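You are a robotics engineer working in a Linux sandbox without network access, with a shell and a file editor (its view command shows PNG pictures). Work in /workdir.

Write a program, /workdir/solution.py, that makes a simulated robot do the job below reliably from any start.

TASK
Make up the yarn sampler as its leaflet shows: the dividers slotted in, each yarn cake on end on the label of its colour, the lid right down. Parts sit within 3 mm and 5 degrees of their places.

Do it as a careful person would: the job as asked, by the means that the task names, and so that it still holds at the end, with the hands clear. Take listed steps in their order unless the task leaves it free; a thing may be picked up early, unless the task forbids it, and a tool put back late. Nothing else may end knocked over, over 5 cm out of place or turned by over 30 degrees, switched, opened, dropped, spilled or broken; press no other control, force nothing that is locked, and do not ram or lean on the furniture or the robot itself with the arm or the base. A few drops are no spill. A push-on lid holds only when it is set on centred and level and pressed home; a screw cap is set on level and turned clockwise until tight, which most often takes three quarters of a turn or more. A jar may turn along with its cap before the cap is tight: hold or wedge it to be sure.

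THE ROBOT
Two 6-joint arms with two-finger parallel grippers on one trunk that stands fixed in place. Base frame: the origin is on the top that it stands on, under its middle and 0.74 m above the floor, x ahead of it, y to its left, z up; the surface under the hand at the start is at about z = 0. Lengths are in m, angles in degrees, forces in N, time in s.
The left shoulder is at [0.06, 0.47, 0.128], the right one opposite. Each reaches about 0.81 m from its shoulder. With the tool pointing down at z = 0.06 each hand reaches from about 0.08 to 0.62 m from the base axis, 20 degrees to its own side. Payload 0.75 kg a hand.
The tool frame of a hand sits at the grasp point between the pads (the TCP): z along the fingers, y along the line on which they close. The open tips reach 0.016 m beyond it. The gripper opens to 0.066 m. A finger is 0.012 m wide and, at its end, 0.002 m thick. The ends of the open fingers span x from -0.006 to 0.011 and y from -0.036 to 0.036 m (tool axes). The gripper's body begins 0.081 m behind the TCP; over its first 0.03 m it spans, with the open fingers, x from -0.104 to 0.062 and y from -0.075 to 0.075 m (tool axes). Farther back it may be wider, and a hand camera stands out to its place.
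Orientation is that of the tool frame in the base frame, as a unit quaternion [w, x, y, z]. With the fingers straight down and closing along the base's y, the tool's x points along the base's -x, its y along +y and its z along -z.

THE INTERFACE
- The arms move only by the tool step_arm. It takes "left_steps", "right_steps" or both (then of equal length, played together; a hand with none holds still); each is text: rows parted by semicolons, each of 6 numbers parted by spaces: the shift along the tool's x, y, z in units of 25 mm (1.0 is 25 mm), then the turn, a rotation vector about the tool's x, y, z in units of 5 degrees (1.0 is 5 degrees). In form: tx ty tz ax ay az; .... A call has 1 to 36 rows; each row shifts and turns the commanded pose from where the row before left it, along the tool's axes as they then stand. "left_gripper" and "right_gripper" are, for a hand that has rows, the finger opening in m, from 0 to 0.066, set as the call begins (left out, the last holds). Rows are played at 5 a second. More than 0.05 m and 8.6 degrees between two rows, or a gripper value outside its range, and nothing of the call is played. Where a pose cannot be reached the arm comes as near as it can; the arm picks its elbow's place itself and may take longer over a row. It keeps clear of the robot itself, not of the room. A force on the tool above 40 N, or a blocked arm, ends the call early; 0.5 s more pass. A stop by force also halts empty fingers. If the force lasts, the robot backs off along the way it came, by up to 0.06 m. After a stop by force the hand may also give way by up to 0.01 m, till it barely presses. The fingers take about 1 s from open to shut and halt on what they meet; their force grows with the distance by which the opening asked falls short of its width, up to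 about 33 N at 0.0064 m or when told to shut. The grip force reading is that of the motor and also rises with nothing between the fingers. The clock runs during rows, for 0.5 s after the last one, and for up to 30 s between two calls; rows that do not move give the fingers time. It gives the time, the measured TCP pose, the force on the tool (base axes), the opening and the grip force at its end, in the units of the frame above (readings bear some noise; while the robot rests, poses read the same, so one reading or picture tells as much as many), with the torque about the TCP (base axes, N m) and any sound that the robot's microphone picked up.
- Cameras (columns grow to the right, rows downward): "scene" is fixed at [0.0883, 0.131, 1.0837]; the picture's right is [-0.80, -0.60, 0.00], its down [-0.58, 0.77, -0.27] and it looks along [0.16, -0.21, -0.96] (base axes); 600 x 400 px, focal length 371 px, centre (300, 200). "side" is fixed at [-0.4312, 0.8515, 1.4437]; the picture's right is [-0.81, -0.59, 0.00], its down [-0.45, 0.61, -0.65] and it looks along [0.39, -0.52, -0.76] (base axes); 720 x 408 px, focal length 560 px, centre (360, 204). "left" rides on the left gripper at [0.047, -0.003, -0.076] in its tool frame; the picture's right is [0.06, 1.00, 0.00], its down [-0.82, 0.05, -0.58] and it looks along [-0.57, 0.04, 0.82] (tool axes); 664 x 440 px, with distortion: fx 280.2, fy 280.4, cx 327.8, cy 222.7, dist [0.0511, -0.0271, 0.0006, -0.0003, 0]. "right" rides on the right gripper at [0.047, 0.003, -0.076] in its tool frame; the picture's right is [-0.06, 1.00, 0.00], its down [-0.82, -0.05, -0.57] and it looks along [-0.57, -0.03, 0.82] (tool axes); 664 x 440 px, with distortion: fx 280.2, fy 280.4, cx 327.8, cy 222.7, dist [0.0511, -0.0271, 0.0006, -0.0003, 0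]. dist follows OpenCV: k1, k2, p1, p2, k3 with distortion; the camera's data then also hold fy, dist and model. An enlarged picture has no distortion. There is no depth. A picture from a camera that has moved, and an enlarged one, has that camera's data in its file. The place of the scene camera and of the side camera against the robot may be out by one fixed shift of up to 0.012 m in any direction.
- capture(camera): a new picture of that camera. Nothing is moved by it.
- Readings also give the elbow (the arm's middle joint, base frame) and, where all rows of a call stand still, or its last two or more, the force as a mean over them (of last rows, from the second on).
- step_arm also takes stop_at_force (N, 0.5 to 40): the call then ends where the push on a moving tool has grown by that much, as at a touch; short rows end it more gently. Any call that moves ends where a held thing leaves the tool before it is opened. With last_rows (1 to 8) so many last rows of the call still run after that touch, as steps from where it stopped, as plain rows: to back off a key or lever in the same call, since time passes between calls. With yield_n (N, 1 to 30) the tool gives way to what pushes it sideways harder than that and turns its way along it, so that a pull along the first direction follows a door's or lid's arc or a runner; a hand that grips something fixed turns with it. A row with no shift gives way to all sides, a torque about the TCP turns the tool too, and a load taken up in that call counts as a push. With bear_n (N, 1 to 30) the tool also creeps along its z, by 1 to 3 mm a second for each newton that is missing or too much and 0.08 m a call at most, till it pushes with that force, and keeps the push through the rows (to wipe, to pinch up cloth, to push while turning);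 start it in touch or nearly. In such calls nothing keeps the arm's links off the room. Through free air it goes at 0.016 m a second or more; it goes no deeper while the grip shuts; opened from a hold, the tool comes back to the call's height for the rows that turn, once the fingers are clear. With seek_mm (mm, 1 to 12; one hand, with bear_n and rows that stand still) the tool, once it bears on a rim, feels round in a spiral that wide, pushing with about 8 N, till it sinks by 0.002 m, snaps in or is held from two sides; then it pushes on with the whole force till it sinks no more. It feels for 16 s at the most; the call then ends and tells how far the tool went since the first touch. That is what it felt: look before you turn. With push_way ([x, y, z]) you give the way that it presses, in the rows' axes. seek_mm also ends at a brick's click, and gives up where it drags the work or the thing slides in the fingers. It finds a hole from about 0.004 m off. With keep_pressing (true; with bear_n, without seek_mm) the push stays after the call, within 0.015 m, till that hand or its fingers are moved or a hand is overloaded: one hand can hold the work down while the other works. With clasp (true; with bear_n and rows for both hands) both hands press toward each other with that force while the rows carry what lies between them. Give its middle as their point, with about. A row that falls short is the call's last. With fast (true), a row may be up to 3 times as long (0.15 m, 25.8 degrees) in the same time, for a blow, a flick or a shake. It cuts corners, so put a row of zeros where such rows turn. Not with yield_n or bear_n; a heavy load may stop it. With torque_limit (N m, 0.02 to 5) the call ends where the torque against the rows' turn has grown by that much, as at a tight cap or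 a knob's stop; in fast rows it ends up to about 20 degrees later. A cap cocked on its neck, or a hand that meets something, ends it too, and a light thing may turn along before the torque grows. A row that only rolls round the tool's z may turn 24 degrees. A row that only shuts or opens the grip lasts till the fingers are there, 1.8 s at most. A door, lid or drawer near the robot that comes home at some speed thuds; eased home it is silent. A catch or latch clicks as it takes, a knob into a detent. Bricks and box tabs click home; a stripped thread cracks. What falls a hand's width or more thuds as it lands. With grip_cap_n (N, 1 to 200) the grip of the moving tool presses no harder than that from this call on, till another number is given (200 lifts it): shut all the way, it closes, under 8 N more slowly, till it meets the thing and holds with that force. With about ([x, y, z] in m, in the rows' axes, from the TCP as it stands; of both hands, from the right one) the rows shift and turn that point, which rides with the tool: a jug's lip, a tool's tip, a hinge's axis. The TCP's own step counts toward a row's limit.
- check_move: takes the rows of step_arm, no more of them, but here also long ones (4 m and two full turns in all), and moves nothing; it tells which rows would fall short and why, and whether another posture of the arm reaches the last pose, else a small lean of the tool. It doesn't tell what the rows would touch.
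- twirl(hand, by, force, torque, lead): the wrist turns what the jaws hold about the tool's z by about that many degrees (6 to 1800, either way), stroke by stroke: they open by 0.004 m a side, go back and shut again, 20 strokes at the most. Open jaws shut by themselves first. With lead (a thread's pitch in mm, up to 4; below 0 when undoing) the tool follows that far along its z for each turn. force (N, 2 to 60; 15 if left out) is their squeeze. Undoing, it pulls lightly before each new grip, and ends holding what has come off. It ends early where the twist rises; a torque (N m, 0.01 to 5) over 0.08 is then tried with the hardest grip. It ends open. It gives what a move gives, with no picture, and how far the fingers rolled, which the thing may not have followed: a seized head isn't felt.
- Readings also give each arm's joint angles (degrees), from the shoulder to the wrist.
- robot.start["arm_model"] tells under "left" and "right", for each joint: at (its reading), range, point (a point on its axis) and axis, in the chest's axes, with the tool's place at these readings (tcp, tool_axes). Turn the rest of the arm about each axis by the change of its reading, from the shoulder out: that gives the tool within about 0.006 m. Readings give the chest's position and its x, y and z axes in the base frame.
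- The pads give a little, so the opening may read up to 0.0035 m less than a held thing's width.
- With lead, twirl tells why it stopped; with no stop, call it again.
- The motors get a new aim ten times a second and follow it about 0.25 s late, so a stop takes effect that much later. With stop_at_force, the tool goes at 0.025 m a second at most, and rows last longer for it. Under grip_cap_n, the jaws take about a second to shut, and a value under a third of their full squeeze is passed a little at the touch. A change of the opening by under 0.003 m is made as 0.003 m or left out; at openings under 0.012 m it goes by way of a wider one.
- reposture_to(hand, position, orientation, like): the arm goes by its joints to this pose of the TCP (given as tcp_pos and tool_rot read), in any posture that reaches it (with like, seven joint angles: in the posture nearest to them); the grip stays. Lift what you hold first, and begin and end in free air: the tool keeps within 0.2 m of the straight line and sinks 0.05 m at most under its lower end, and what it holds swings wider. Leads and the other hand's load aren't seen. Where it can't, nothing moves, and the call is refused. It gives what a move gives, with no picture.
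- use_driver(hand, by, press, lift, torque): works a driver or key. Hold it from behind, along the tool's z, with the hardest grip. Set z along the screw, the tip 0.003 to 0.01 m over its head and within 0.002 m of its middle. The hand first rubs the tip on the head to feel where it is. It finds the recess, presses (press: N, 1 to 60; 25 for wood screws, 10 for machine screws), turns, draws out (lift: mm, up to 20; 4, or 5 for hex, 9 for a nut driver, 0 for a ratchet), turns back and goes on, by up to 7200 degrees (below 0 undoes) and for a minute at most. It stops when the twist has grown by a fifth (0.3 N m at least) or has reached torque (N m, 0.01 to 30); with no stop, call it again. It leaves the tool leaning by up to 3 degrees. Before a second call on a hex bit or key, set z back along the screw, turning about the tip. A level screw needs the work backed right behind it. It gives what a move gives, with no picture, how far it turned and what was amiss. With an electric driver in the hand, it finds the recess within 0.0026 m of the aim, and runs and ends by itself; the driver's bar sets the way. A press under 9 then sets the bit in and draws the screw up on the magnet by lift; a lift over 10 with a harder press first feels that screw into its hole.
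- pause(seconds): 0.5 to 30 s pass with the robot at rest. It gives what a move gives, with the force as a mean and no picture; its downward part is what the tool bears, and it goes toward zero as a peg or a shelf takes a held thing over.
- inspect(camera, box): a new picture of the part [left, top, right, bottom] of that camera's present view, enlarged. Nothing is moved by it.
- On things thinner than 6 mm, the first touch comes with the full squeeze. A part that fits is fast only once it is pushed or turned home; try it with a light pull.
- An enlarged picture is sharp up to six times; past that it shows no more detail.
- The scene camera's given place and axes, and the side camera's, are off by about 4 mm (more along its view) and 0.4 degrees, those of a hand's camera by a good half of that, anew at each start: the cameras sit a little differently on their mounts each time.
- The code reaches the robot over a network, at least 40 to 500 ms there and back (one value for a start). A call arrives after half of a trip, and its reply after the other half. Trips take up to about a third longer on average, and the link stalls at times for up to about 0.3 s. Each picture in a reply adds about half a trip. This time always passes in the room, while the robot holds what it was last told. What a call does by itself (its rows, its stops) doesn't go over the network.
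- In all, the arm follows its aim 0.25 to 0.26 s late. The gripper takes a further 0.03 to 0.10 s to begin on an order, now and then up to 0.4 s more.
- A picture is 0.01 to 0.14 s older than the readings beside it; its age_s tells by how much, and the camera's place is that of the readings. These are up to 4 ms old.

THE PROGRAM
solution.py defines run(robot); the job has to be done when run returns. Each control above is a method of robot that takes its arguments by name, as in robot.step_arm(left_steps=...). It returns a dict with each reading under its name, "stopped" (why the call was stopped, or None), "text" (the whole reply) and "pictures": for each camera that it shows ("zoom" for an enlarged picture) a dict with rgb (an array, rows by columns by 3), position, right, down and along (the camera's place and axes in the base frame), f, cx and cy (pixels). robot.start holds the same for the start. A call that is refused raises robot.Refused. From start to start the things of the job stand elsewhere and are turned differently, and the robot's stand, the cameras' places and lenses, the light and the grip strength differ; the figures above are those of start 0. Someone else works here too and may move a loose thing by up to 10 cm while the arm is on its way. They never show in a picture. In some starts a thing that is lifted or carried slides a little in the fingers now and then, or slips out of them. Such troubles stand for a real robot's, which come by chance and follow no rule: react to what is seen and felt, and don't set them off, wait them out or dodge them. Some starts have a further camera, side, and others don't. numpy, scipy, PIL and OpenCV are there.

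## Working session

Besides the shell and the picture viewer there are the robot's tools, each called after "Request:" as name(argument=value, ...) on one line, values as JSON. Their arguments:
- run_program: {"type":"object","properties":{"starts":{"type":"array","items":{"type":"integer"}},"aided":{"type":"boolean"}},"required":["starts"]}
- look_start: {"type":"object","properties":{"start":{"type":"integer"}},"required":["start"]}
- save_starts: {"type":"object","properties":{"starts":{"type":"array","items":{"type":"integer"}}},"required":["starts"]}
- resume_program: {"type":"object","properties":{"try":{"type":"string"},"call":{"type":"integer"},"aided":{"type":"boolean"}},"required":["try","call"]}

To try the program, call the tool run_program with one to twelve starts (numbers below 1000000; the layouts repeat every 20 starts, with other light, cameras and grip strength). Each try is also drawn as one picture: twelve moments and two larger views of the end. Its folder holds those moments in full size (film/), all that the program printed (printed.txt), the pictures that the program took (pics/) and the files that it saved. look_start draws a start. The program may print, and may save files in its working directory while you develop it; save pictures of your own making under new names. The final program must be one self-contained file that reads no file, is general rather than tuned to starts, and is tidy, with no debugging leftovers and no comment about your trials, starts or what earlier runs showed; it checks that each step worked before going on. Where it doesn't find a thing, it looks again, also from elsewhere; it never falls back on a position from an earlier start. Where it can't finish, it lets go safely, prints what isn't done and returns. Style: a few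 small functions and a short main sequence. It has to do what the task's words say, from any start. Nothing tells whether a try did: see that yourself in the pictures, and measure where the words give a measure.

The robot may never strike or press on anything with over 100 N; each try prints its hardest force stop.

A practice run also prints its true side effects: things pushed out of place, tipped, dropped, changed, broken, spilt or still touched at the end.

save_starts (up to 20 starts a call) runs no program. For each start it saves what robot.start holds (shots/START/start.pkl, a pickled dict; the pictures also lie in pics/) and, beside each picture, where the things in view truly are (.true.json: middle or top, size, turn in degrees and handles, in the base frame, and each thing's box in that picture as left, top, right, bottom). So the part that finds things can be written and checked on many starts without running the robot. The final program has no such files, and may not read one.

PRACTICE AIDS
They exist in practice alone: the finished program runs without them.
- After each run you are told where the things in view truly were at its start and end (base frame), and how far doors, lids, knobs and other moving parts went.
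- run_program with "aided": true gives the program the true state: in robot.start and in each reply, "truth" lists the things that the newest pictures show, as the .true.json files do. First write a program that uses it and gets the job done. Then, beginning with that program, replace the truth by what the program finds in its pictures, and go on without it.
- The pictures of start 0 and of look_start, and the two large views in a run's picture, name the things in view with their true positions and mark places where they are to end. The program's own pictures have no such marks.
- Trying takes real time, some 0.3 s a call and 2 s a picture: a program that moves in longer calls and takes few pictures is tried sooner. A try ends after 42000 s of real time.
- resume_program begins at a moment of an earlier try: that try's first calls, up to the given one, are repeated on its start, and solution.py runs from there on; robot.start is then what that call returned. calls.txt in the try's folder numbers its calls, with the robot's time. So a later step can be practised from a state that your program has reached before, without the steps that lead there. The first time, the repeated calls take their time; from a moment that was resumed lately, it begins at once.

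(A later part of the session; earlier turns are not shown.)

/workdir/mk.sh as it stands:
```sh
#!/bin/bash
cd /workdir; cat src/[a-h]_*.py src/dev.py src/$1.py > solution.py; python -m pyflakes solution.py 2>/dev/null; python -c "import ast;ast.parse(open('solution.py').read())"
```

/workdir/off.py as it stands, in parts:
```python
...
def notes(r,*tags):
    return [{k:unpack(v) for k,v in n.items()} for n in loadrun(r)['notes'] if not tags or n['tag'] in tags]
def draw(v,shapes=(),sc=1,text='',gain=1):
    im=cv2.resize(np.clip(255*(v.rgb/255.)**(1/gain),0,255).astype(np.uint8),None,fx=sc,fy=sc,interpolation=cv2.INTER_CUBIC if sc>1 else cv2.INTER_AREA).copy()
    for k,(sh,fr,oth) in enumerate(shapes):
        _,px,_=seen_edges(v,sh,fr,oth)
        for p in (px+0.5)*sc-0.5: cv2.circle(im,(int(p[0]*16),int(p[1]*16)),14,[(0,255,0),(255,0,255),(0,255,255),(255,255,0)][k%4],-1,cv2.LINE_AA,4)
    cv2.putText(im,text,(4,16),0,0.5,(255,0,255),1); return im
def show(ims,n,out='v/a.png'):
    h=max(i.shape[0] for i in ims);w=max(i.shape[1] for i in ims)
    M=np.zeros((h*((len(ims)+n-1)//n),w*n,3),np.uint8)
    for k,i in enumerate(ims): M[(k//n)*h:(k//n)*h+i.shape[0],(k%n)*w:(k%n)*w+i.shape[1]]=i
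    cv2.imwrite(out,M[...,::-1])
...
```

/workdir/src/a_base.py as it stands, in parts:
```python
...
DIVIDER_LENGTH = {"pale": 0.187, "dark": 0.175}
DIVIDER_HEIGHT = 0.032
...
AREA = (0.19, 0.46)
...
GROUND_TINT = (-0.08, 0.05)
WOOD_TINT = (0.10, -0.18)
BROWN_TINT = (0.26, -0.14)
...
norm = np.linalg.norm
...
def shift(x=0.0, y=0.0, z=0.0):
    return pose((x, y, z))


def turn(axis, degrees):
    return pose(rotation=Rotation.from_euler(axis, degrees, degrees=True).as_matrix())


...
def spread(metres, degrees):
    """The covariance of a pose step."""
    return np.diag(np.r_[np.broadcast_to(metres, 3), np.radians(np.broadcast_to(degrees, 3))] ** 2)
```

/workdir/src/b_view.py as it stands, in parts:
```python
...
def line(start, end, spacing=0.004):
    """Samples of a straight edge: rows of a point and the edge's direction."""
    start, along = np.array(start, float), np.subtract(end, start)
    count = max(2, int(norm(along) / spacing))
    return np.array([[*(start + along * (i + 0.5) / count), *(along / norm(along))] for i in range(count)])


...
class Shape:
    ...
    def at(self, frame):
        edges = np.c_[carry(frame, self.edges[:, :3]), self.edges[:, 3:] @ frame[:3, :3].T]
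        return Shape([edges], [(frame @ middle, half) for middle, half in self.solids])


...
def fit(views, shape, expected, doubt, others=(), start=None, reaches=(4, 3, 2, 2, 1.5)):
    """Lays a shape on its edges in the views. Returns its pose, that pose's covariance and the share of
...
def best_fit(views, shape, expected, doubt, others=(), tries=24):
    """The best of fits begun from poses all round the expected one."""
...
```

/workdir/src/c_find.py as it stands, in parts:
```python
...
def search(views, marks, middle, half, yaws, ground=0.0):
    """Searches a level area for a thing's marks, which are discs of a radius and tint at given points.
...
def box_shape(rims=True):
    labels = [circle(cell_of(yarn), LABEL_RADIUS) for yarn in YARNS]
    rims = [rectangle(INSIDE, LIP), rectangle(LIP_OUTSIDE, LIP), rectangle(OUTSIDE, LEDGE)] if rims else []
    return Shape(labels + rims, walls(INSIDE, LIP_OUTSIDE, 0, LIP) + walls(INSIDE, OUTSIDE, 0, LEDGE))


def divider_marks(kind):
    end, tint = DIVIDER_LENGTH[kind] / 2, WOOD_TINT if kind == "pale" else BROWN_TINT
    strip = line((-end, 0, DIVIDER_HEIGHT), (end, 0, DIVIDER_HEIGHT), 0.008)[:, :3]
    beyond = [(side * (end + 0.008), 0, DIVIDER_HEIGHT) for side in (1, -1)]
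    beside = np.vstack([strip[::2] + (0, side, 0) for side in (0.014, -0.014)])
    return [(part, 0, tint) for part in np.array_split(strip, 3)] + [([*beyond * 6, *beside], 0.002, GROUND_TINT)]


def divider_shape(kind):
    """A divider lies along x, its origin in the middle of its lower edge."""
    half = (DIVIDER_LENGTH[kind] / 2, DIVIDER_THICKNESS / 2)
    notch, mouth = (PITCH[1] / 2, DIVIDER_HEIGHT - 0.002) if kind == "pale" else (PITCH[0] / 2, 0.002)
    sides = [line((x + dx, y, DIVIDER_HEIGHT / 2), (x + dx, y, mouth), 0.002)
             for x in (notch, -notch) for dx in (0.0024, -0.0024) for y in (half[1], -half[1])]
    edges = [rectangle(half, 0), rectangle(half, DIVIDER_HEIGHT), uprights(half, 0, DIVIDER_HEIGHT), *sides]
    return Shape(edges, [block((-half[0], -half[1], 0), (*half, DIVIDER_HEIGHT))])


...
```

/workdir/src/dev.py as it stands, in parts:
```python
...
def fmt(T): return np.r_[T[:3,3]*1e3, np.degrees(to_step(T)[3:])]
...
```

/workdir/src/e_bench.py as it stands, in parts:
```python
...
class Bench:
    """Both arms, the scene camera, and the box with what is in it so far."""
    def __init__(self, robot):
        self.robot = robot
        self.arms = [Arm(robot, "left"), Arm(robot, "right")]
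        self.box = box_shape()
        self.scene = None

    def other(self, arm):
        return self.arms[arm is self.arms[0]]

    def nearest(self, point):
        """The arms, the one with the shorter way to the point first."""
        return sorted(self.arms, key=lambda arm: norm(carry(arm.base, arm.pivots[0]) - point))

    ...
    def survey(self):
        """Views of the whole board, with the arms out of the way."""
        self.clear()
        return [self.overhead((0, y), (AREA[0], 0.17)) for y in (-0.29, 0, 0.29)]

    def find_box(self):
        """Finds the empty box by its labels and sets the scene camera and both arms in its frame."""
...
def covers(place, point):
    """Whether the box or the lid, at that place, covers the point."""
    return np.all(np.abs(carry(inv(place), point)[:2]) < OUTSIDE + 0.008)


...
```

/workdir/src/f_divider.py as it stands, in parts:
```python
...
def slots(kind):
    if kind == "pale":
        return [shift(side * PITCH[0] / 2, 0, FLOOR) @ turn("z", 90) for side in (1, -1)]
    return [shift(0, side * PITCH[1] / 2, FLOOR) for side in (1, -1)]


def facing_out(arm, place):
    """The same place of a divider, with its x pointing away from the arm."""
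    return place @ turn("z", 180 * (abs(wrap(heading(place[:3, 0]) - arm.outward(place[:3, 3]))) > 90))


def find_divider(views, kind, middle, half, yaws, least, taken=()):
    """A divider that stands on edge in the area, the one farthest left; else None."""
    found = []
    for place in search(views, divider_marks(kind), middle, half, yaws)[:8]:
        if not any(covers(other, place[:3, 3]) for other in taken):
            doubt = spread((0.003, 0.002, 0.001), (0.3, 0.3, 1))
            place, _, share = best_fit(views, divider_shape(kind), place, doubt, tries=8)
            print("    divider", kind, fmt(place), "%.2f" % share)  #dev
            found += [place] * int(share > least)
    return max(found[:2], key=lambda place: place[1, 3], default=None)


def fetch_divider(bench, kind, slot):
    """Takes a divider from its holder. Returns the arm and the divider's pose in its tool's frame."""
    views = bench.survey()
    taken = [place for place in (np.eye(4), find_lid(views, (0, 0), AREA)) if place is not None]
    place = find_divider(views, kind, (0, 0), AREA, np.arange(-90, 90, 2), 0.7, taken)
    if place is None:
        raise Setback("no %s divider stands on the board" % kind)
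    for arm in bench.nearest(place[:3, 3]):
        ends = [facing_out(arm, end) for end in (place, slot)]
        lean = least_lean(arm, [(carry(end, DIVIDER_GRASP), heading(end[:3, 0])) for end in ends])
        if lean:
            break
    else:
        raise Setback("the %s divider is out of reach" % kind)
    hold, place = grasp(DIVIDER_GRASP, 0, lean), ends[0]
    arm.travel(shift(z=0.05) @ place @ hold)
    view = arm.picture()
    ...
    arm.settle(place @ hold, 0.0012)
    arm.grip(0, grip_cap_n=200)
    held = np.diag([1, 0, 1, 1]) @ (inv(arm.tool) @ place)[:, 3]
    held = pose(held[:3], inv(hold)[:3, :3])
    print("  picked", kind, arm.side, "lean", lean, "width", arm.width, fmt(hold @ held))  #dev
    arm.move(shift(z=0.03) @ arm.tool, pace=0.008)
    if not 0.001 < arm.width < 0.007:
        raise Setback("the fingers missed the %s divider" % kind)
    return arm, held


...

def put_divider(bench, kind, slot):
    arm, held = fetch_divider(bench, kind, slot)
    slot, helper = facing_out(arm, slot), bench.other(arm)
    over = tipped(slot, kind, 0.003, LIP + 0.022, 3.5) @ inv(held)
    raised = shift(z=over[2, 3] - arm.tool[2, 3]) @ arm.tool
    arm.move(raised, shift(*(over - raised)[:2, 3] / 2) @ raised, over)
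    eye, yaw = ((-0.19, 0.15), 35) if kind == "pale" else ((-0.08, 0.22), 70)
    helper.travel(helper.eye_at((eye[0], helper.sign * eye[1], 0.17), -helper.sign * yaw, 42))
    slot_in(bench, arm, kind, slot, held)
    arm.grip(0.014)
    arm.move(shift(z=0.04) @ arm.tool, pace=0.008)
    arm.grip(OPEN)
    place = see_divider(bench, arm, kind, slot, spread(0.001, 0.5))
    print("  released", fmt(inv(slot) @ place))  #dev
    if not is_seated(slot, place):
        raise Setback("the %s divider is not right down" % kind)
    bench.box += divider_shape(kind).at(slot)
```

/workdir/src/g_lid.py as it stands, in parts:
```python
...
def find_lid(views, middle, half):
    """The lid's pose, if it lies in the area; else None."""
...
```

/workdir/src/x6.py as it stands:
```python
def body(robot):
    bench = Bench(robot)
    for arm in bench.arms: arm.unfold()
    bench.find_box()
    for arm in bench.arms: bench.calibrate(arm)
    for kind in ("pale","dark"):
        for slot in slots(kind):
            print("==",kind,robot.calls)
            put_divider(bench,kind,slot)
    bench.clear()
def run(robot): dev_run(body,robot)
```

View /workdir/start0/pics/000_scene.png

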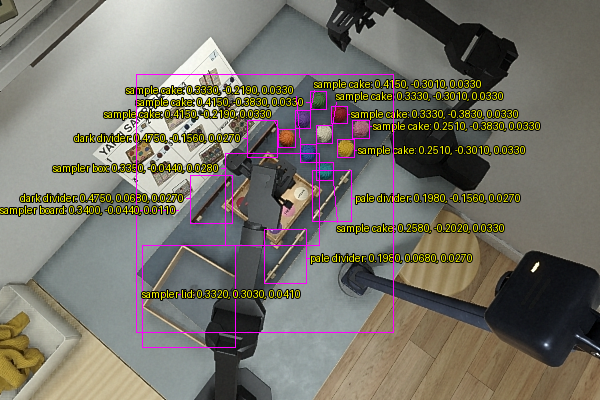

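```bash
cd /workdir && ls runs runs/011* runs/011*/pics | head -80; cat runs/011*/printed.txt; cat t10.py
```

```text
runs:
002_start19
003_start19
004_start19
005_start19
006_start19
006_start4
007_start19
008_start19
009_start0
009_start1
009_start2
009_start3
010_start19
011_start19

runs/011_start19:
calls.txt
film
film.png
notes.pkl
pics
printed.txt
solution.py

runs/011_start19/pics:
000_left.json
000_left.png
000_right.json
000_right.png
000_scene.json
000_scene.png
000_side.json
000_side.png
003_scene.json
003_scene.png
004_zoom.json
004_zoom.png
015_left.json
015_left.png
018_left.json
018_left.png
023_left.json
023_left.png
026_left.json
026_left.png
028_left.json
028_left.png
042_right.json
042_right.png
045_right.json
045_right.png
050_right.json
050_right.png
053_right.json
053_right.png
055_right.json
055_right.png
058_zoom.json
058_zoom.png
059_zoom.json
059_zoom.png
060_zoom.json
060_zoom.png
    locate left 0.97 [18.17 -9.37 -5.03  1.93 -2.43  2.15]
    locate left 0.90 [ 0.41  0.2   0.73 -0.11  0.15  0.14]
    locate left 0.90 [-0.21  0.51  0.44  0.24 -0.    0.01]
    locate left 0.89 [ 0.24  0.86  0.78 -0.06  0.04 -0.15]
    locate left 0.96 [-0.    0.02 -0.07  0.03 -0.03  0.05]
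    locate right 0.94 [10.11 11.97 11.95 -0.58 -1.37 -2.12]
    locate right 0.92 [ 2.74 -0.52  0.94  0.13  0.16  0.15]
    locate right 0.95 [-0.33  1.74  0.25  0.26 -0.01  0.03]
    locate right 0.93 [-0.15 -0.6  -0.26 -0.05 -0.29 -0.07]
    locate right 0.94 [ 0.24  0.26 -0.54  0.02 -0.01 -0.13]
== pale 39
    lid [  0.62 265.37  -1.82   0.04  -0.19  -0.01] 0.98
    divider pale [-144.26 -106.63    0.09   -0.02   -0.02  -90.15] 0.49
    divider pale [-171.96 -163.39    0.      0.05   -0.03  -90.08] 0.56
    divider pale [-143.77  107.27    0.02    0.01   -0.02  -90.38] 0.41
    divider pale [-171.94 -303.63    0.06    0.12   -0.1   -89.91] 0.60
    divider pale [-172.09  155.92   -0.03   -0.08    0.12  -89.94] 0.65
Traceback (most recent call last):
  File "solution.py", line 912, in run
    def run(robot): dev_run(body,robot)
                    ~~~~~~~^^^^^^^^^^^^
  File "solution.py", line 899, in dev_run
    try: body(spy)
         ~~~~^^^^^
  File "solution.py", line 910, in body
    put_divider(bench,kind,slot)
    ~~~~~~~~~~~^^^^^^^^^^^^^^^^^
  File "solution.py", line 841, in put_divider
    arm, held = fetch_divider(bench, kind, slot)
                ~~~~~~~~~~~~~^^^^^^^^^^^^^^^^^^^
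  File "solution.py", line 762, in fetch_divider
    raise Setback("no %s divider stands on the board" % kind)
<run_path>.Setback: no pale divider stands on the board
exec(open('off.py').read())
W=inv(shift(0.335,-0.044,0.011)); names=list(YARNS)
for s in (0,1,2,3):
    n=notes('009_start%d'%s,'scene')[0]; T=n['tiles']; tr=n['truth']
    lid=[t for t in tr if 'lid' in t['name']][0]; L0=shift(*carry(W,lid['centre'])[:2],0)@turn('z',wrap(lid['yaw']+90,180))
    for L in search(T,lid_marks(),(0,0),(0.18,0.45),np.arange(-90,90,2))[:2]:
        L,cov,sh=fit(T,lid_shape(),L,spread((0.003,0.003,0.003),(1,1,1))); print(' lid',fmt(inv(L0)@L),'%.2f'%sh)
    for kind in ('pale','dark'):
        for D in search(T,divider_marks(kind),(0,0),(0.18,0.45),np.arange(-90,90,2))[:6]:
            if np.all(np.abs(D[:2,3])<OUTSIDE+0.01): continue
            D2,cov,sh=best_fit(T,divider_shape(kind),D,spread((0.003,0.002,0.001),(0.3,0.3,1)),tries=4); print(' ',kind,fmt(D)[[0,1,5]],fmt(D2),'%.2f'%sh)
    for n in notes('009_start%d'%s,'div'):
        c=carry(W,n['thing']['centre']); c[2]=0; kind=n['thing']['name'][:4]; v=n['view']; D=shift(*c)@turn('z',90); t0=time.time()
        D2,cov,sh=best_fit([v],divider_shape(kind),D,spread((0.002,0.003,0.001),(0.3,0.3,0.7)),tries=12)
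        print('   hand',kind,fmt(inv(D)@D2),'%.2f'%sh,'wrong %.2f'%best_fit([v],divider_shape(kind),D@shift(y=0.02),spread((0.002,0.003,0.001),(0.3,0.3,0.7)),tries=12)[2],'%.1f'%(time.time()-t0))
```

```bash
cd /workdir && cat runs/011*/pics/058_zoom.json | head -40; cat > t11.py <<'E'
exec(open('off.py').read())
import json
from PIL import Image
def load(p):
    d=json.load(open(p+'.json')); d['rgb']=np.array(Image.open(p+'.png').convert('RGB')); return d
class R:
    def __init__(s): s.q=['003_scene','004_zoom','058_zoom','059_zoom','060_zoom']
    def capture(s,camera): return {'pictures':{'scene':load('runs/011_start19/pics/'+s.q.pop(0))}}
    def inspect(s,camera,box): return {'pictures':{'zoom':load('runs/011_start19/pics/'+s.q.pop(0))}}
b=Bench.__new__(Bench); b.robot=R(); b.arms=[]; b.box=box_shape(); b.find_box(); T=b.survey()
for kind in ('pale','dark'):
    for D in search(T,divider_marks(kind),(0,0),AREA,np.arange(-90,90,2))[:8]: print(kind,fmt(D))
D=shift(-0.137,0.112,0)@turn('z',90); D2=shift(-0.137,-0.112,0)@turn('z',90)
print(fit(T,divider_shape('pale'),D,spread(0.002,0.5))[::2])
show([draw(T[1],[],2),draw(T[1],[(divider_shape('pale'),D,[]),(divider_shape('pale'),D2,[])],2)],1)
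E
python t11.py
```

```text
{"position": [-0.0519, -0.0071, 1.0962], "right": [0.0074, -1.0, 0.0], "down": [-0.9559, -0.0071, -0.2935], "along": [0.2935, 0.0022, -0.956], "f": 1245.2, "cx": -59.5, "cy": 259.5, "age_s": 0.069}pale [  0. 364.   0.   0.   0.   0.]
pale [-146. -106.    0.    0.    0.  -90.]
pale [-172. -160.    0.    0.    0.  -90.]
pale [ 90. 250.   0.   0.   0. -90.]
pale [-146.  108.    0.    0.    0.  -90.]
pale [-172. -300.    0.    0.    0.  -90.]
pale [ -8. 158.   0.   0.   0.   0.]
pale [-172.  160.    0.    0.    0.  -90.]
dark [140. 114.   0.   0.   0. -90.]
dark [ 140. -114.    0.    0.    0.  -90.]
dark [-10. 158.   0.   0.   0.   0.]
dark [140. -32.   0.   0.   0. -90.]
dark [-104.  250.    0.    0.    0.  -90.]
dark [140.  32.   0.   0.   0. -90.]
dark [ 90. 252.   0.   0.   0. -90.]
dark [   4. -100.    0.    0.    0.    0.]
(array([[-0.  , -1.  , -0.01, -0.14],
       [ 1.  , -0.  , -0.  ,  0.11],
       [ 0.  , -0.01,  1.  ,  0.  ],
       [ 0.  ,  0.  ,  0.  ,  1.  ]]), np.float64(0.9048843187660668))
```

View /workdir/v/a.png

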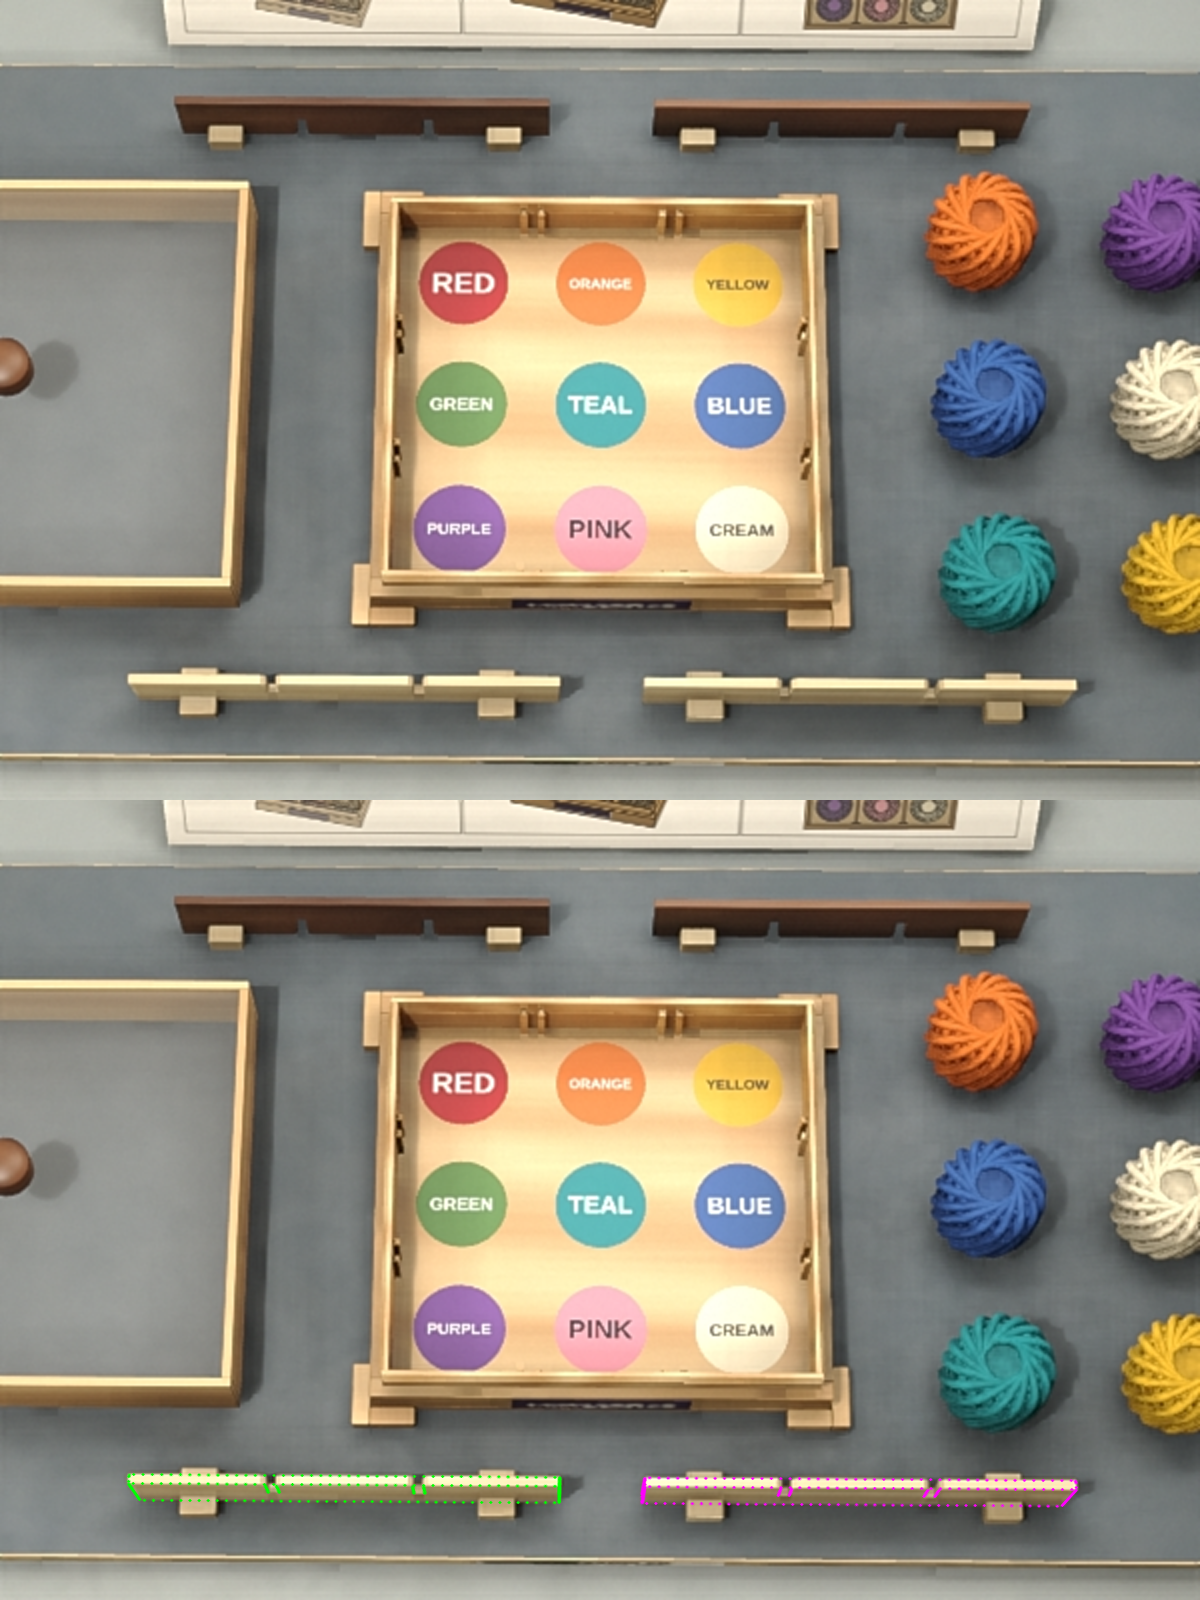

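```bash
cd /workdir && python - <<'E'
import re
p='src/c_find.py'; s=open(p).read()
old=s[s.index("def divider_marks"):s.index("def divider_shape")]
new='''def divider_marks(kind):
    end, tint = DIVIDER_LENGTH[kind] / 2, WOOD_TINT if kind == "pale" else BROWN_TINT
    top, low = (line((-end, 0, z), (end, 0, z), 0.008)[:, :3] for z in (DIVIDER_HEIGHT - 0.003, 0.01))
    beyond = [(side * (end + 0.008), 0, top[0, 2]) for side in (1, -1)]
    beside = np.vstack([top[::2] + (0, side, 0) for side in (0.016, -0.016)])
    strips = [(part, 0, tint) for part in (*np.array_split(top, 3), low)]
    return strips + [([*beyond * 6, *beside], 0.002, GROUND_TINT)]


'''
s=s.replace(old,new); open(p,'w').write(s)
p='src/f_divider.py'; s=open(p).read()
s=s.replace("spread((0.003, 0.002, 0.001), (0.3, 0.3, 1))","spread((0.004, 0.004, 0.001), (0.3, 0.3, 1))").replace("doubt, tries=8)","doubt, tries=12)")
open(p,'w').write(s)
E
cat >> t11.py <<'E'
import time
def test(T):
    t0=time.time(); taken=[np.eye(4),find_lid(T,(0,0),AREA)]
    for kind in ('pale','dark'): find_divider(T,kind,(0,0),AREA,np.arange(-90,90,2),0.7,taken)
    print(time.time()-t0)
test(T)
for s in (0,1,2,3): test(notes('009_start%d'%s,'scene')[0]['tiles'])
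E
python t11.py
```

```text
pale [ 94. 260.   0.   0.   0. -90.]
pale [  2. 366.   0.   0.   0.   0.]
pale [  4. 168.   0.   0.   0.   0.]
pale [-138. -114.    0.    0.    0.  -90.]
pale [-138.  108.    0.    0.    0.  -90.]
pale [   6. -102.    0.    0.    0.    0.]
pale [-140.  -36.    0.    0.    0.  -86.]
pale [  6. 102.   0.   0.   0.   0.]
dark [ 140. -114.    0.    0.    0.  -90.]
dark [140. 110.   0.   0.   0. -90.]
dark [140. -32.   0.   0.   0. -90.]
dark [140.  28.   0.   0.   0. -90.]
dark [  4. 102.   0.   0.   0.   0.]
dark [ 94. 246.   0.   0.   0. -90.]
dark [   8. -102.    0.    0.    0.    0.]
dark [  68. -100.    0.    0.    0.    2.]
(array([[-0.  , -1.  , -0.01, -0.14],
       [ 1.  , -0.  , -0.  ,  0.11],
       [ 0.  , -0.01,  1.  ,  0.  ],
       [ 0.  ,  0.  ,  0.  ,  1.  ]]), np.float64(0.9048843187660668))
    lid [  0.62 265.37  -1.82   0.04  -0.19  -0.01] 0.98
    divider pale [-136.83 -111.9     0.06    0.09   -0.09  -90.02] 0.88
    divider pale [-136.7   112.01    0.04    0.18   -0.15  -89.99] 0.91
    divider pale [-138.29  -39.09   -0.05    0.06    0.07  -88.01] 0.44
    divider dark [ 140.46 -112.02   -0.11    0.14   -0.13  -89.99] 0.96
    divider dark [140.45 111.96   0.02   0.09  -0.1  -90.07] 0.95
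    divider dark [140.39 -33.14  -0.04   0.08  -0.08 -90.  ] 0.55
    divider dark [140.35  33.1   -0.03   0.05  -0.07 -90.05] 0.54
4.270387649536133
    lid [ -2.62 347.5   -2.18   0.46   0.38 -82.52] 0.98
    divider pale [-136.94 -112.49    0.02    0.01    0.04  -89.94] 0.80
    divider pale [-136.86  112.07    0.01    0.01   -0.02  -90.  ] 0.83
    divider pale [-136.95  -53.09    0.11   -0.04    0.03  -90.04] 0.71
    divider pale [-136.89   48.07   -0.01    0.      0.02  -89.99] 0.73
    divider dark [ 140.32 -112.09   -0.02    0.07   -0.09  -89.99] 0.85
    divider dark [140.37 112.04  -0.11   0.04  -0.04 -90.01] 0.96
    divider dark [140.27 -28.37   0.     0.03  -0.06 -90.01] 0.52
    divider dark [140.26  25.63  -0.01   0.05  -0.05 -90.02] 0.52
4.7781782150268555
    lid [  0.64 294.83  -2.74   0.65   0.41 -82.2 ] 0.93
    divider pale [-136.92 -112.43   -0.1     0.03    0.04  -89.95] 0.94
    divider pale [-136.91  112.03   -0.11    0.05   -0.01  -90.  ] 0.93
    divider pale [-136.94  -16.07   -0.11   -0.05    0.    -89.99] 0.74
    divider pale [-136.96   27.3    -0.05   -0.01   -0.    -89.97] 0.67
    divider dark [ 140.17 -111.76    0.04    0.02   -0.1   -90.03] 0.94
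    divider dark [140.29 111.93   0.06  -0.01  -0.01 -90.  ] 0.98
    divider dark [140.21 -34.12   0.01   0.04  -0.05 -90.06] 0.58
    divider dark [140.25  25.7    0.03   0.01  -0.02 -90.1 ] 0.55
4.921201467514038
    lid [-28.61 349.18  -1.37   0.07  -0.25 -66.11] 1.00
    divider pale [-136.82 -112.5    -0.19    0.13   -0.01  -89.96] 0.89
    divider pale [-136.82  112.04    0.04    0.12   -0.12  -90.01] 0.89
    divider pale [-136.82  -16.08   -0.12    0.06   -0.07  -90.01] 0.64
    divider pale [-136.81   23.18   -0.05    0.08   -0.09  -90.01] 0.56
    divider dark [ 140.5  -112.02   -0.06    0.1    -0.18  -90.05] 0.87
    divider dark [140.57 112.02  -0.05   0.05  -0.08 -89.99] 0.96
    divider dark [140.5  -34.41  -0.02   0.11  -0.11 -90.03] 0.54
4.734294414520264
    lid [-53.47 338.47  -2.26  -0.09  -0.1   74.77] 0.99
    divider pale [-136.88 -112.15   -0.01    0.01   -0.    -90.  ] 0.93
    divider pale [-136.79  112.12   -0.06    0.13   -0.09  -90.01] 0.90
    divider pale [-136.87  -11.18   -0.02   -0.     -0.04  -90.01] 0.67
    divider pale [-136.83   39.31    0.01    0.05   -0.08  -90.  ] 0.67
    divider dark [ 140.49 -112.06   -0.12    0.12   -0.16  -90.  ] 0.95
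    divider dark [140.5  111.93  -0.17   0.04  -0.1  -89.95] 0.96
    divider dark [140.46 -15.49  -0.08   0.09  -0.1  -90.04] 0.54
    divider dark [140.41  32.79  -0.01   0.05  -0.08 -90.05] 0.50
5.062465667724609
```

```bash
cd /workdir && python - <<'E'
p='src/f_divider.py'; s=open(p).read()
old=s[s.index("def find_divider"):s.index("def fetch_divider")]
new='''def find_divider(views, kind, middle, half, yaws, least, taken=()):
    """A divider that stands on edge in the area, outside of the taken places; else None."""
    places = search(views, divider_marks(kind), middle, half, yaws)
    places = [place for place in places if not any(covers(other, place[:3, 3]) for other in taken)]
    doubt = spread((0.004, 0.004, 0.001), (0.3, 0.3, 1))
    fits = [best_fit(views, divider_shape(kind), place, doubt, tries=12) for place in places[:4]]
    print("    dividers", kind, [(fmt(f[0]), round(f[2], 2)) for f in fits])  #dev
    place, _, share = max(fits, key=lambda result: result[2], default=(None, None, 0))
    return place if share > least else None


'''
s=s.replace(old,new)
s=s.replace('''def fetch_divider(bench, kind, slot):
    """Takes a divider from its holder. Returns the arm and the divider's pose in its tool's frame."""''','''def fetch_divider(bench, kind):
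    """Takes a divider from its holder. Returns the arm, the divider's pose in its tool's frame and its slot."""''')
s=s.replace('''    for arm in bench.nearest(place[:3, 3]):
        ends''','''    slot = min(bench.free[kind], key=lambda slot: norm(slot[:2, 3] - place[:2, 3]))
    for arm in bench.nearest(place[:3, 3]):
        ends''')
s=s.replace("    return arm, held\n","    return arm, held, slot\n")
s=s.replace('''def put_divider(bench, kind, slot):
    arm, held = fetch_divider(bench, kind, slot)
    slot, helper = facing_out(arm, slot), bench.other(arm)''','''def put_divider(bench, kind):
    arm, held, chosen = fetch_divider(bench, kind)
    slot, helper = facing_out(arm, chosen), bench.other(arm)''')
s=s.replace("    bench.box += divider_shape(kind).at(slot)\n","    bench.box += divider_shape(kind).at(slot)\n    bench.free[kind] = [other for other in bench.free[kind] if other is not chosen]\n")
open(p,'w').write(s)
p='src/e_bench.py'; s=open(p).read()
s=s.replace("        self.scene = None\n","        self.free = {kind: slots(kind) for kind in DIVIDER_LENGTH}\n        self.scene = None\n")
open(p,'w').write(s)
p='src/x6.py'; s=open(p).read()
s=s.replace("for slot in slots(kind):","for _ in range(2):").replace("put_divider(bench,kind,slot)","put_divider(bench,kind)")
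open(p,'w').write(s)
E
./mk.sh x6; git add -A src mk.sh off.py >/dev/null; git commit -qm "wip" ; echo ok
```

```text
okbash: git: command not found
bash: git: command not found
```

Request:
run_program(starts=[19])

```text
start 19: the program crashed; ended at 321 s after 157 calls; force stops 1, the hardest at 40 N; side effects: ys long0 is still touched; picture: runs/012_start19/film.png
truly, at the start (base frame, m): pale divider middle [0.198, 0.068, 0.027], turned -90.0 degrees; dark divider middle [0.475, 0.068, 0.027], turned -90.0 degrees; pale divider middle [0.198, -0.156, 0.027], turned -90.0 degrees; dark divider middle [0.475, -0.156, 0.027], turned -90.0 degrees; sample cake middle [0.333, -0.383, 0.033], turned -90.0 degrees; sample cake middle [0.415, -0.219, 0.033], turned -50.0 degrees; sample cake middle [0.251, -0.301, 0.033], turned -10.0 degrees; sample cake middle [0.415, -0.383, 0.033], turned 30.0 degrees; sample cake middle [0.251, -0.219, 0.033], turned 70.0 degrees; sample cake middle [0.333, -0.219, 0.033], turned 110.0 degrees; sample cake middle [0.415, -0.301, 0.033], turned 150.0 degrees; sample cake middle [0.251, -0.383, 0.033], turned -170.0 degrees; sample cake middle [0.333, -0.301, 0.033], turned -130.0 degrees; sampler lid middle [0.335, 0.221, 0.041], turned -90.0 degrees; yellow baby jumper middle [0.622, 0.741, 0.029], its own corners (two of the hem, then the upper outer ends) [[0.58, 0.812, 0.006], [0.688, 0.631, 0.009], [0.673, 0.771, 0.008], [0.665, 0.769, 0.005]], the middle of its top edge [0.659, 0.798, 0.019], 21% lying open; finishing basket middle [0.625, 0.725, 0.04], turned -90.0 degrees
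truly, at the end (base frame, m): pale divider middle [0.28, -0.019, 0.088], turned -106.0 degrees; dark divider middle [0.475, 0.069, 0.027], turned -90.0 degrees; pale divider middle [0.198, -0.155, 0.027], turned -90.0 degrees; dark divider middle [0.475, -0.155, 0.027], turned -90.0 degrees; sample cake middle [0.333, -0.382, 0.033], turned -90.0 degrees; sample cake middle [0.415, -0.218, 0.033], turned -50.0 degrees; sample cake middle [0.251, -0.3, 0.033], turned -10.0 degrees; sample cake middle [0.415, -0.382, 0.033], turned 30.0 degrees; sample cake middle [0.251, -0.218, 0.033], turned 70.0 degrees; sample cake middle [0.333, -0.218, 0.033], turned 110.0 degrees; sample cake middle [0.415, -0.3, 0.033], turned 150.0 degrees; sample cake middle [0.251, -0.382, 0.033], turned -170.0 degrees; sample cake middle [0.333, -0.3, 0.033], turned -130.0 degrees; sampler lid middle [0.335, 0.222, 0.041], turned -90.0 degrees; sampler box middle [0.334, -0.032, 0.063], turned -90.0 degrees; sampler board middle [0.34, -0.042, 0.011], turned -90.0 degrees

    locate left 0.94 [-0.22 -0.39  0.43  0.07 -0.01 -0.  ]
    locate right 0.40 [ 0.51 -0.05  0.45 -0.04 -0.08  0.06]
    seen 0.79 vs expected [ 0.49  0.29 -0.33  0.21  0.17  0.01]
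  over [-1.14 -0.2  -6.63  0.05  0.67  0.04]
    locate left 0.90 [-0.14  0.12 -0.01 -0.03  0.01  0.02]
    locate right 0.36 [ 0.38 -0.08  0.4  -0.03 -0.04  0.09]
    seen 0.74 vs expected [0.34 0.08 0.06 0.06 0.08 0.03]
  over [ 0.35  0.22  1.69  0.19 -0.23 -0.02]
     step [ 0.95  0.23  2.31 -0.15  0.08  0.04] [-3.1, 6.7, -2.3]
     step [ 2.59 -0.42 -2.99  0.09 -0.28 -0.12] [7.1, -17.0, 3.3]
     step [ 2.16  1.48  2.85  0.33 -1.09 -0.21] [-3.4, 6.5, 2.4]
     step [ 0.99  2.14 25.09  0.77 -1.31  0.08] [-7.4, 19.2, 23.2]
    locate left 0.93 [ 0.17 -0.19 -0.54  0.06  0.02 -0.01]
    locate right 0.35 [-0.07  0.4   0.   -0.02  0.03 -0.07]
    seen 0.70 vs expected [ 0.68 -0.19 -0.45 -0.02 -7.01 -0.02]
  down [ 1.13  2.11 21.01  0.77 -8.26  0.03]
   !! stopped 157 stopped in row 3 (left hand): the force on the tool passed its limit at 40 N (the readings are from after the stop); the commanded pose is now the measured one
Traceback (most recent call last):
  File "solution.py", line 915, in run
    def run(robot): dev_run(body,robot)
                    ~~~~~~~^^^^^^^^^^^^
  File "solution.py", line 902, in dev_run
    try: body(spy)
         ~~~~^^^^^
  File "solution.py", line 913, in body
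    put_divider(bench,kind)
    ~~~~~~~~~~~^^^^^^^^^^^^
  File "solution.py", line 850, in put_divider
    slot_in(bench, arm, kind, slot, held)
    ~~~~~~~^^^^^^^^^^^^^^^^^^^^^^^^^^^^^^
  File "solution.py", line 820, in slot_in
    arm.settle(over @ inv(held))
    ~~~~~~~~~~^^^^^^^^^^^^^^^^^^
  File "solution.py", line 582, in settle
    self.follow([self.joints + 0.7 * (self.joints_for(tool) - self.joints)])
    ~~~~~~~~~~~^^^^^^^^^^^^^^^^^^^^^^^^^^^^^^^^^^^^^^^^^^^^^^^^^^^^^^^^^^^^^
  File "solution.py", line 536, in follow
    self.send(rows)
    ~~~~~~~~~^^^^^^
  File "solution.py", line 520, in send
    raise Setback("the %s arm was %s" % (self.side, self.reply["stopped"]))
<run_path>.Setback: the left arm was stopped in row 3 (left hand): the force on the tool passed its limit at 40 N (the readings are from after the stop); the commanded pose is now the measured one
```

```bash
cd /workdir && tail -n +11 runs/012*/printed.txt | head -40; cat > vs.py <<'E'
exec(open('off.py').read())
r=sys.argv[1]; N=notes(r,'see'); idx=[int(a) for a in sys.argv[2:]] or range(len(N))
print(len(N)); ims=[]
for i in idx:
    n=N[i]
    for v in n['views']: ims.append(draw(v,[(divider_shape(n['kind']),n['place'],n['solids'])],1,'%d call %d'%(i,n['call'])))
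show(ims,2)
E
python vs.py 012
```

```text
== pale 39
    lid [  0.62 265.37  -1.82   0.04  -0.2   -0.01] 0.98
    dividers pale [(array([-136.82, -111.9 ,    0.06,    0.09,   -0.09,  -90.02]), np.float64(0.89)), (array([-136.7 ,  112.02,    0.04,    0.18,   -0.15,  -90.  ]), np.float64(0.91)), (array([-138.32,  -39.09,   -0.01,    0.05,    0.06,  -88.04]), np.float64(0.47)), (array([-136.66,   39.41,    0.01,   -0.05,    0.03,   86.89]), np.float64(0.35))]
    dividers pale [(array([-136.88,  109.23,   -0.1 ,    0.02,    0.01,  -90.03]), np.float64(0.87))]
  picked pale left lean 8 width 0.0032 [ 0.05  0.   -0.08  0.   -0.    0.  ]
    locate left 0.91 [-0.    0.15  0.63 -0.07  0.04  0.01]
    locate right 0.30 [-0.43 -0.26 -0.29  0.11  0.    0.16]
    seen 0.70 vs expected [-3.06 -0.02  4.82  0.15  0.35  0.05]
  over [-3.31  0.56  5.19  0.38  0.38 -0.02]
    locate left 0.87 [-0.14  0.13 -0.07  0.01  0.    0.01]
    locate right 0.28 [ 0.51 -0.32  0.87 -0.   -0.04  0.17]
    seen 0.68 vs expected [-0.18  0.01  0.25  0.05  0.07 -0.01]
  over [-0.32  0.07  0.6   0.01  0.12  0.03]
     step [ 1.76  0.72  0.9   0.15 -0.07  0.07] [0.8, -1.8, 3.0]
     step [ 3.42 -3.54 -3.11 -0.22 -0.47 -0.53] [3.9, -12.1, -2.7]
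     step [ 2.72 -5.2   3.47 -0.17 -0.91 -0.64] [-4.5, 8.9, 1.9]
     step [ 2.14 -3.45 22.59  0.13 -1.55 -0.3 ] [-6.1, 10.9, 21.4]
    locate left 0.93 [ 0.23  0.37 -0.05 -0.04  0.03  0.05]
    locate right 0.38 [-0.15  0.35  0.04 -0.03  0.16 -0.19]
    seen 0.71 vs expected [ 1.35 -0.24  0.93 -0.26 -6.86  0.16]
  down [ 3.69 -3.39 20.03 -0.09 -8.45 -0.17]
    locate left 0.90 [-0.36 -0.05  0.58 -0.01 -0.03  0.02]
    locate right 0.35 [ 0.28  0.05  0.29  0.    0.12 -0.26]
    seen 0.67 vs expected [-0.03  0.25  0.85  0.23 -0.27 -0.14]
  over [-0.56 -0.06  1.46  0.19 -0.12 -0.14]
     step [ 0.99  0.62  3.41  0.03 -0.16 -0.18] [-0.2, 0.8, 2.9]
     step [ 1.05 -0.11 -2.56  0.19 -0.2  -0.09] [5.9, -15.4, 1.2]
     step [ 0.99 -0.25 -0.51  0.14 -0.46 -0.  ] [-6.0, 12.6, -2.5]
     step [ 0.    0.73 10.07  0.35 -0.4  -0.03] [-5.1, 11.7, 10.8]
    locate left 0.88 [ 0.01 -0.17 -0.43  0.09 -0.   -0.04]
    locate right 0.39 [-0.21 -0.07 -0.08 -0.    0.19 -0.21]
    seen 0.65 vs expected [-1.02  0.03 -0.59  0.25  1.01  0.04]
  down [-1.55  0.72  5.88  0.57  0.7   0.04]
    locate left 0.82 [ 0.12 -0.17  0.45 -0.    0.01  0.01]
    locate right 0.33 [ 0.7   0.03  0.24 -0.02 -0.08  0.09]
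    seen 0.79 vs expected [-0.76  0.23  0.21  0.27 -0.08 -0.09]
  over [-1.    0.2  -0.57  0.17 -0.   -0.12]
     step [ 1.67  1.17  0.59  0.   -0.29  0.07] [1.3, -1.5, 2.8]
     step [ 1.59 -1.16 -1.36 -0.04 -0.12 -0.06] [6.5, -18.2, 0.3]
     step [ 0.98 -2.51  5.12  0.13 -0.69 -0.37] [-4.3, 10.0, 2.2]
10
```

View /workdir/v/a.png

```text
read_image /workdir/v/a.png failed: ret.returncode=1, ret.stderr=b'convert: the picture is 1328x4410 pixels; each side may be at most 4096\n'
```

```bash
cd /workdir && tail -n +51 runs/012*/printed.txt | head -24; python vs.py 012 1 2 4
```

```text
     step [ 0.56 -0.73 24.33  0.47 -1.2   0.02] [-9.4, 19.9, 19.9]
    locate left 0.90 [-0.24  0.28 -0.64  0.04 -0.01  0.01]
    locate right 0.31 [-0.07  0.04  0.08 -0.04 -0.02  0.1 ]
    seen 0.69 vs expected [ 0.56 -0.4  -0.31 -0.31 -7.12  0.01]
  down [ 0.88 -1.39 20.84  0.16 -8.27 -0.02]
    locate left 0.94 [-0.22 -0.39  0.43  0.07 -0.01 -0.  ]
    locate right 0.40 [ 0.51 -0.05  0.45 -0.04 -0.08  0.06]
    seen 0.79 vs expected [ 0.49  0.29 -0.33  0.21  0.17  0.01]
  over [-1.14 -0.2  -6.63  0.05  0.67  0.04]
    locate left 0.90 [-0.14  0.12 -0.01 -0.03  0.01  0.02]
    locate right 0.36 [ 0.38 -0.08  0.4  -0.03 -0.04  0.09]
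    seen 0.74 vs expected [0.34 0.08 0.06 0.06 0.08 0.03]
  over [ 0.35  0.22  1.69  0.19 -0.23 -0.02]
     step [ 0.95  0.23  2.31 -0.15  0.08  0.04] [-3.1, 6.7, -2.3]
     step [ 2.59 -0.42 -2.99  0.09 -0.28 -0.12] [7.1, -17.0, 3.3]
     step [ 2.16  1.48  2.85  0.33 -1.09 -0.21] [-3.4, 6.5, 2.4]
     step [ 0.99  2.14 25.09  0.77 -1.31  0.08] [-7.4, 19.2, 23.2]
    locate left 0.93 [ 0.17 -0.19 -0.54  0.06  0.02 -0.01]
    locate right 0.35 [-0.07  0.4   0.   -0.02  0.03 -0.07]
    seen 0.70 vs expected [ 0.68 -0.19 -0.45 -0.02 -7.01 -0.02]
  down [ 1.13  2.11 21.01  0.77 -8.26  0.03]
   !! stopped 157 stopped in row 3 (left hand): the force on the tool passed its limit at 40 N (the readings are from after the stop); the commanded pose is now the measured one
Traceback (most recent call last):
10
```

View /workdir/v/a.png

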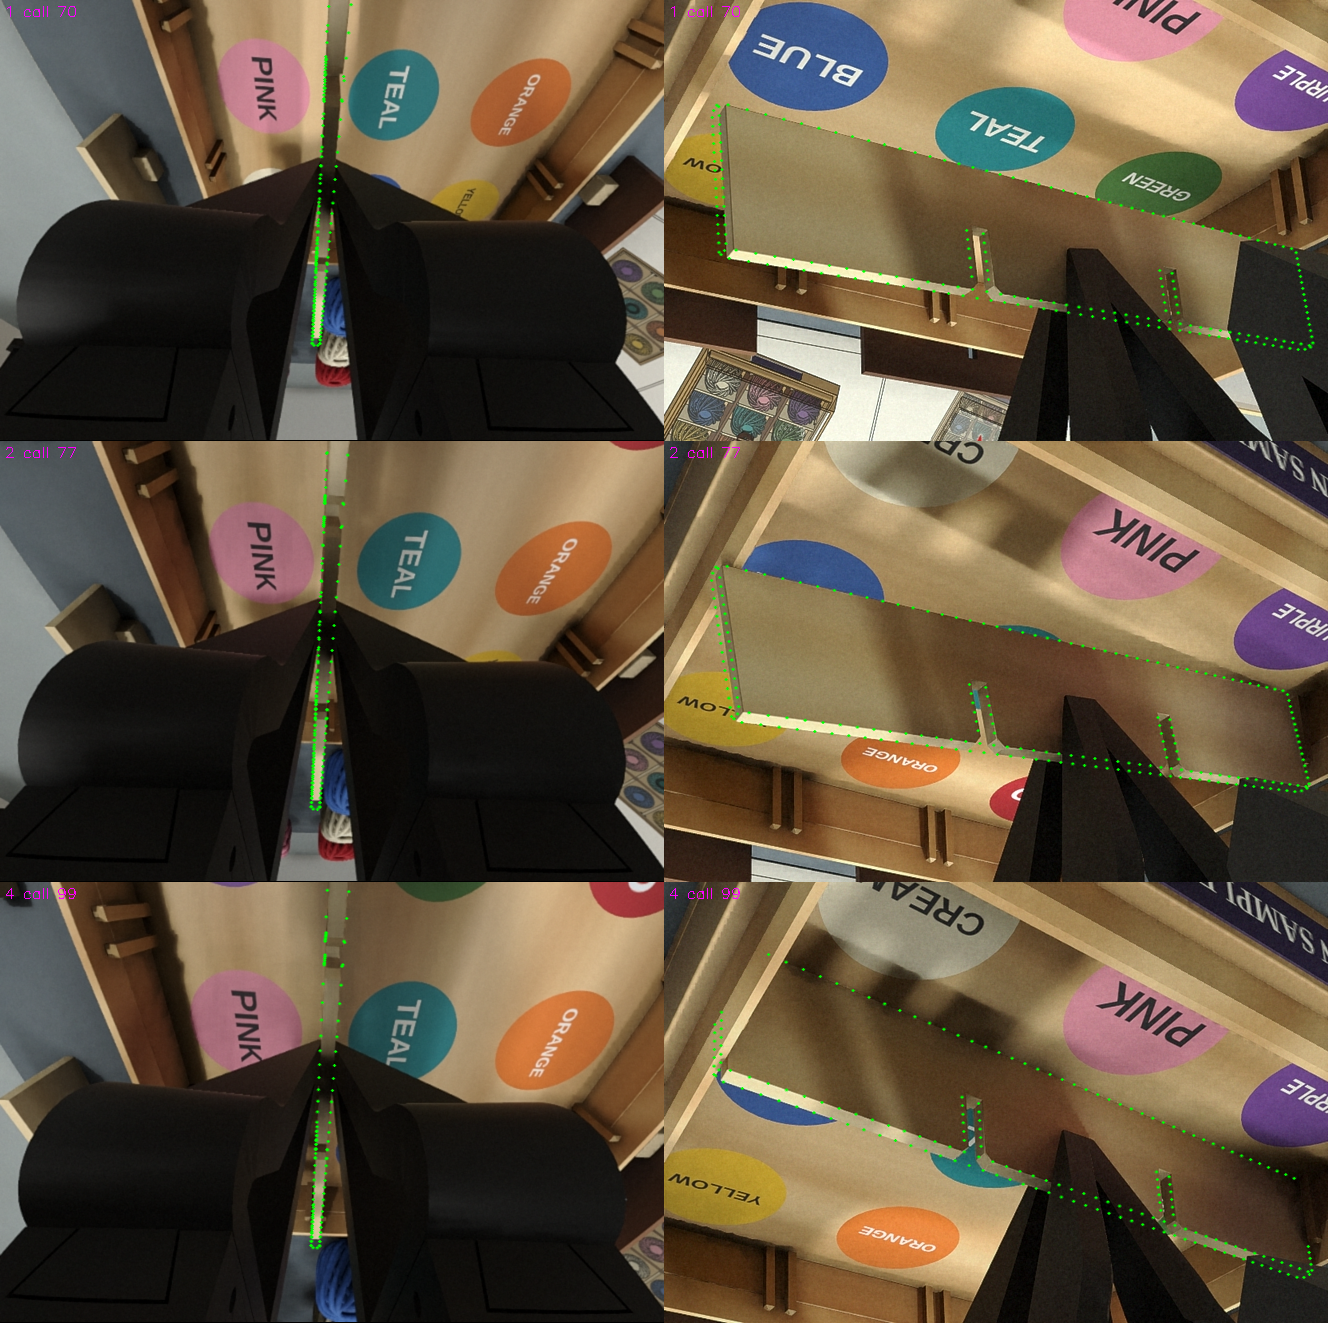

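```bash
cd /workdir && ls runs/012*/film; python vs.py 012 6 8 9; tail -32 runs/012*/calls.txt | cut -c1-150
```

```text
00_0s.png
01_17s.png
02_38s.png
03_64s.png
04_83s.png
05_103s.png
06_134s.png
07_157s.png
08_186s.png
09_234s.png
10_275s.png
11_321s.png
10
126 273.0 s step_arm
127 274.5 s step_arm
128 274.9 s capture
129 275.4 s capture
130 276.0 s inspect
131 278.4 s step_arm
132 279.9 s step_arm
133 281.4 s step_arm
134 283.0 s step_arm
135 284.6 s step_arm
136 286.0 s step_arm
137 287.6 s step_arm
138 289.1 s step_arm
139 290.6 s step_arm
140 292.1 s step_arm
141 293.7 s step_arm
142 294.2 s capture
143 294.7 s capture
144 295.3 s inspect
145 298.9 s step_arm
146 301.0 s step_arm
147 303.1 s step_arm
148 307.4 s step_arm
149 307.8 s capture
150 308.3 s capture
151 308.9 s inspect
152 312.0 s step_arm
153 314.0 s step_arm
154 315.6 s step_arm
155 317.1 s step_arm
156 318.6 s step_arm
157 320.4 s step_arm
```

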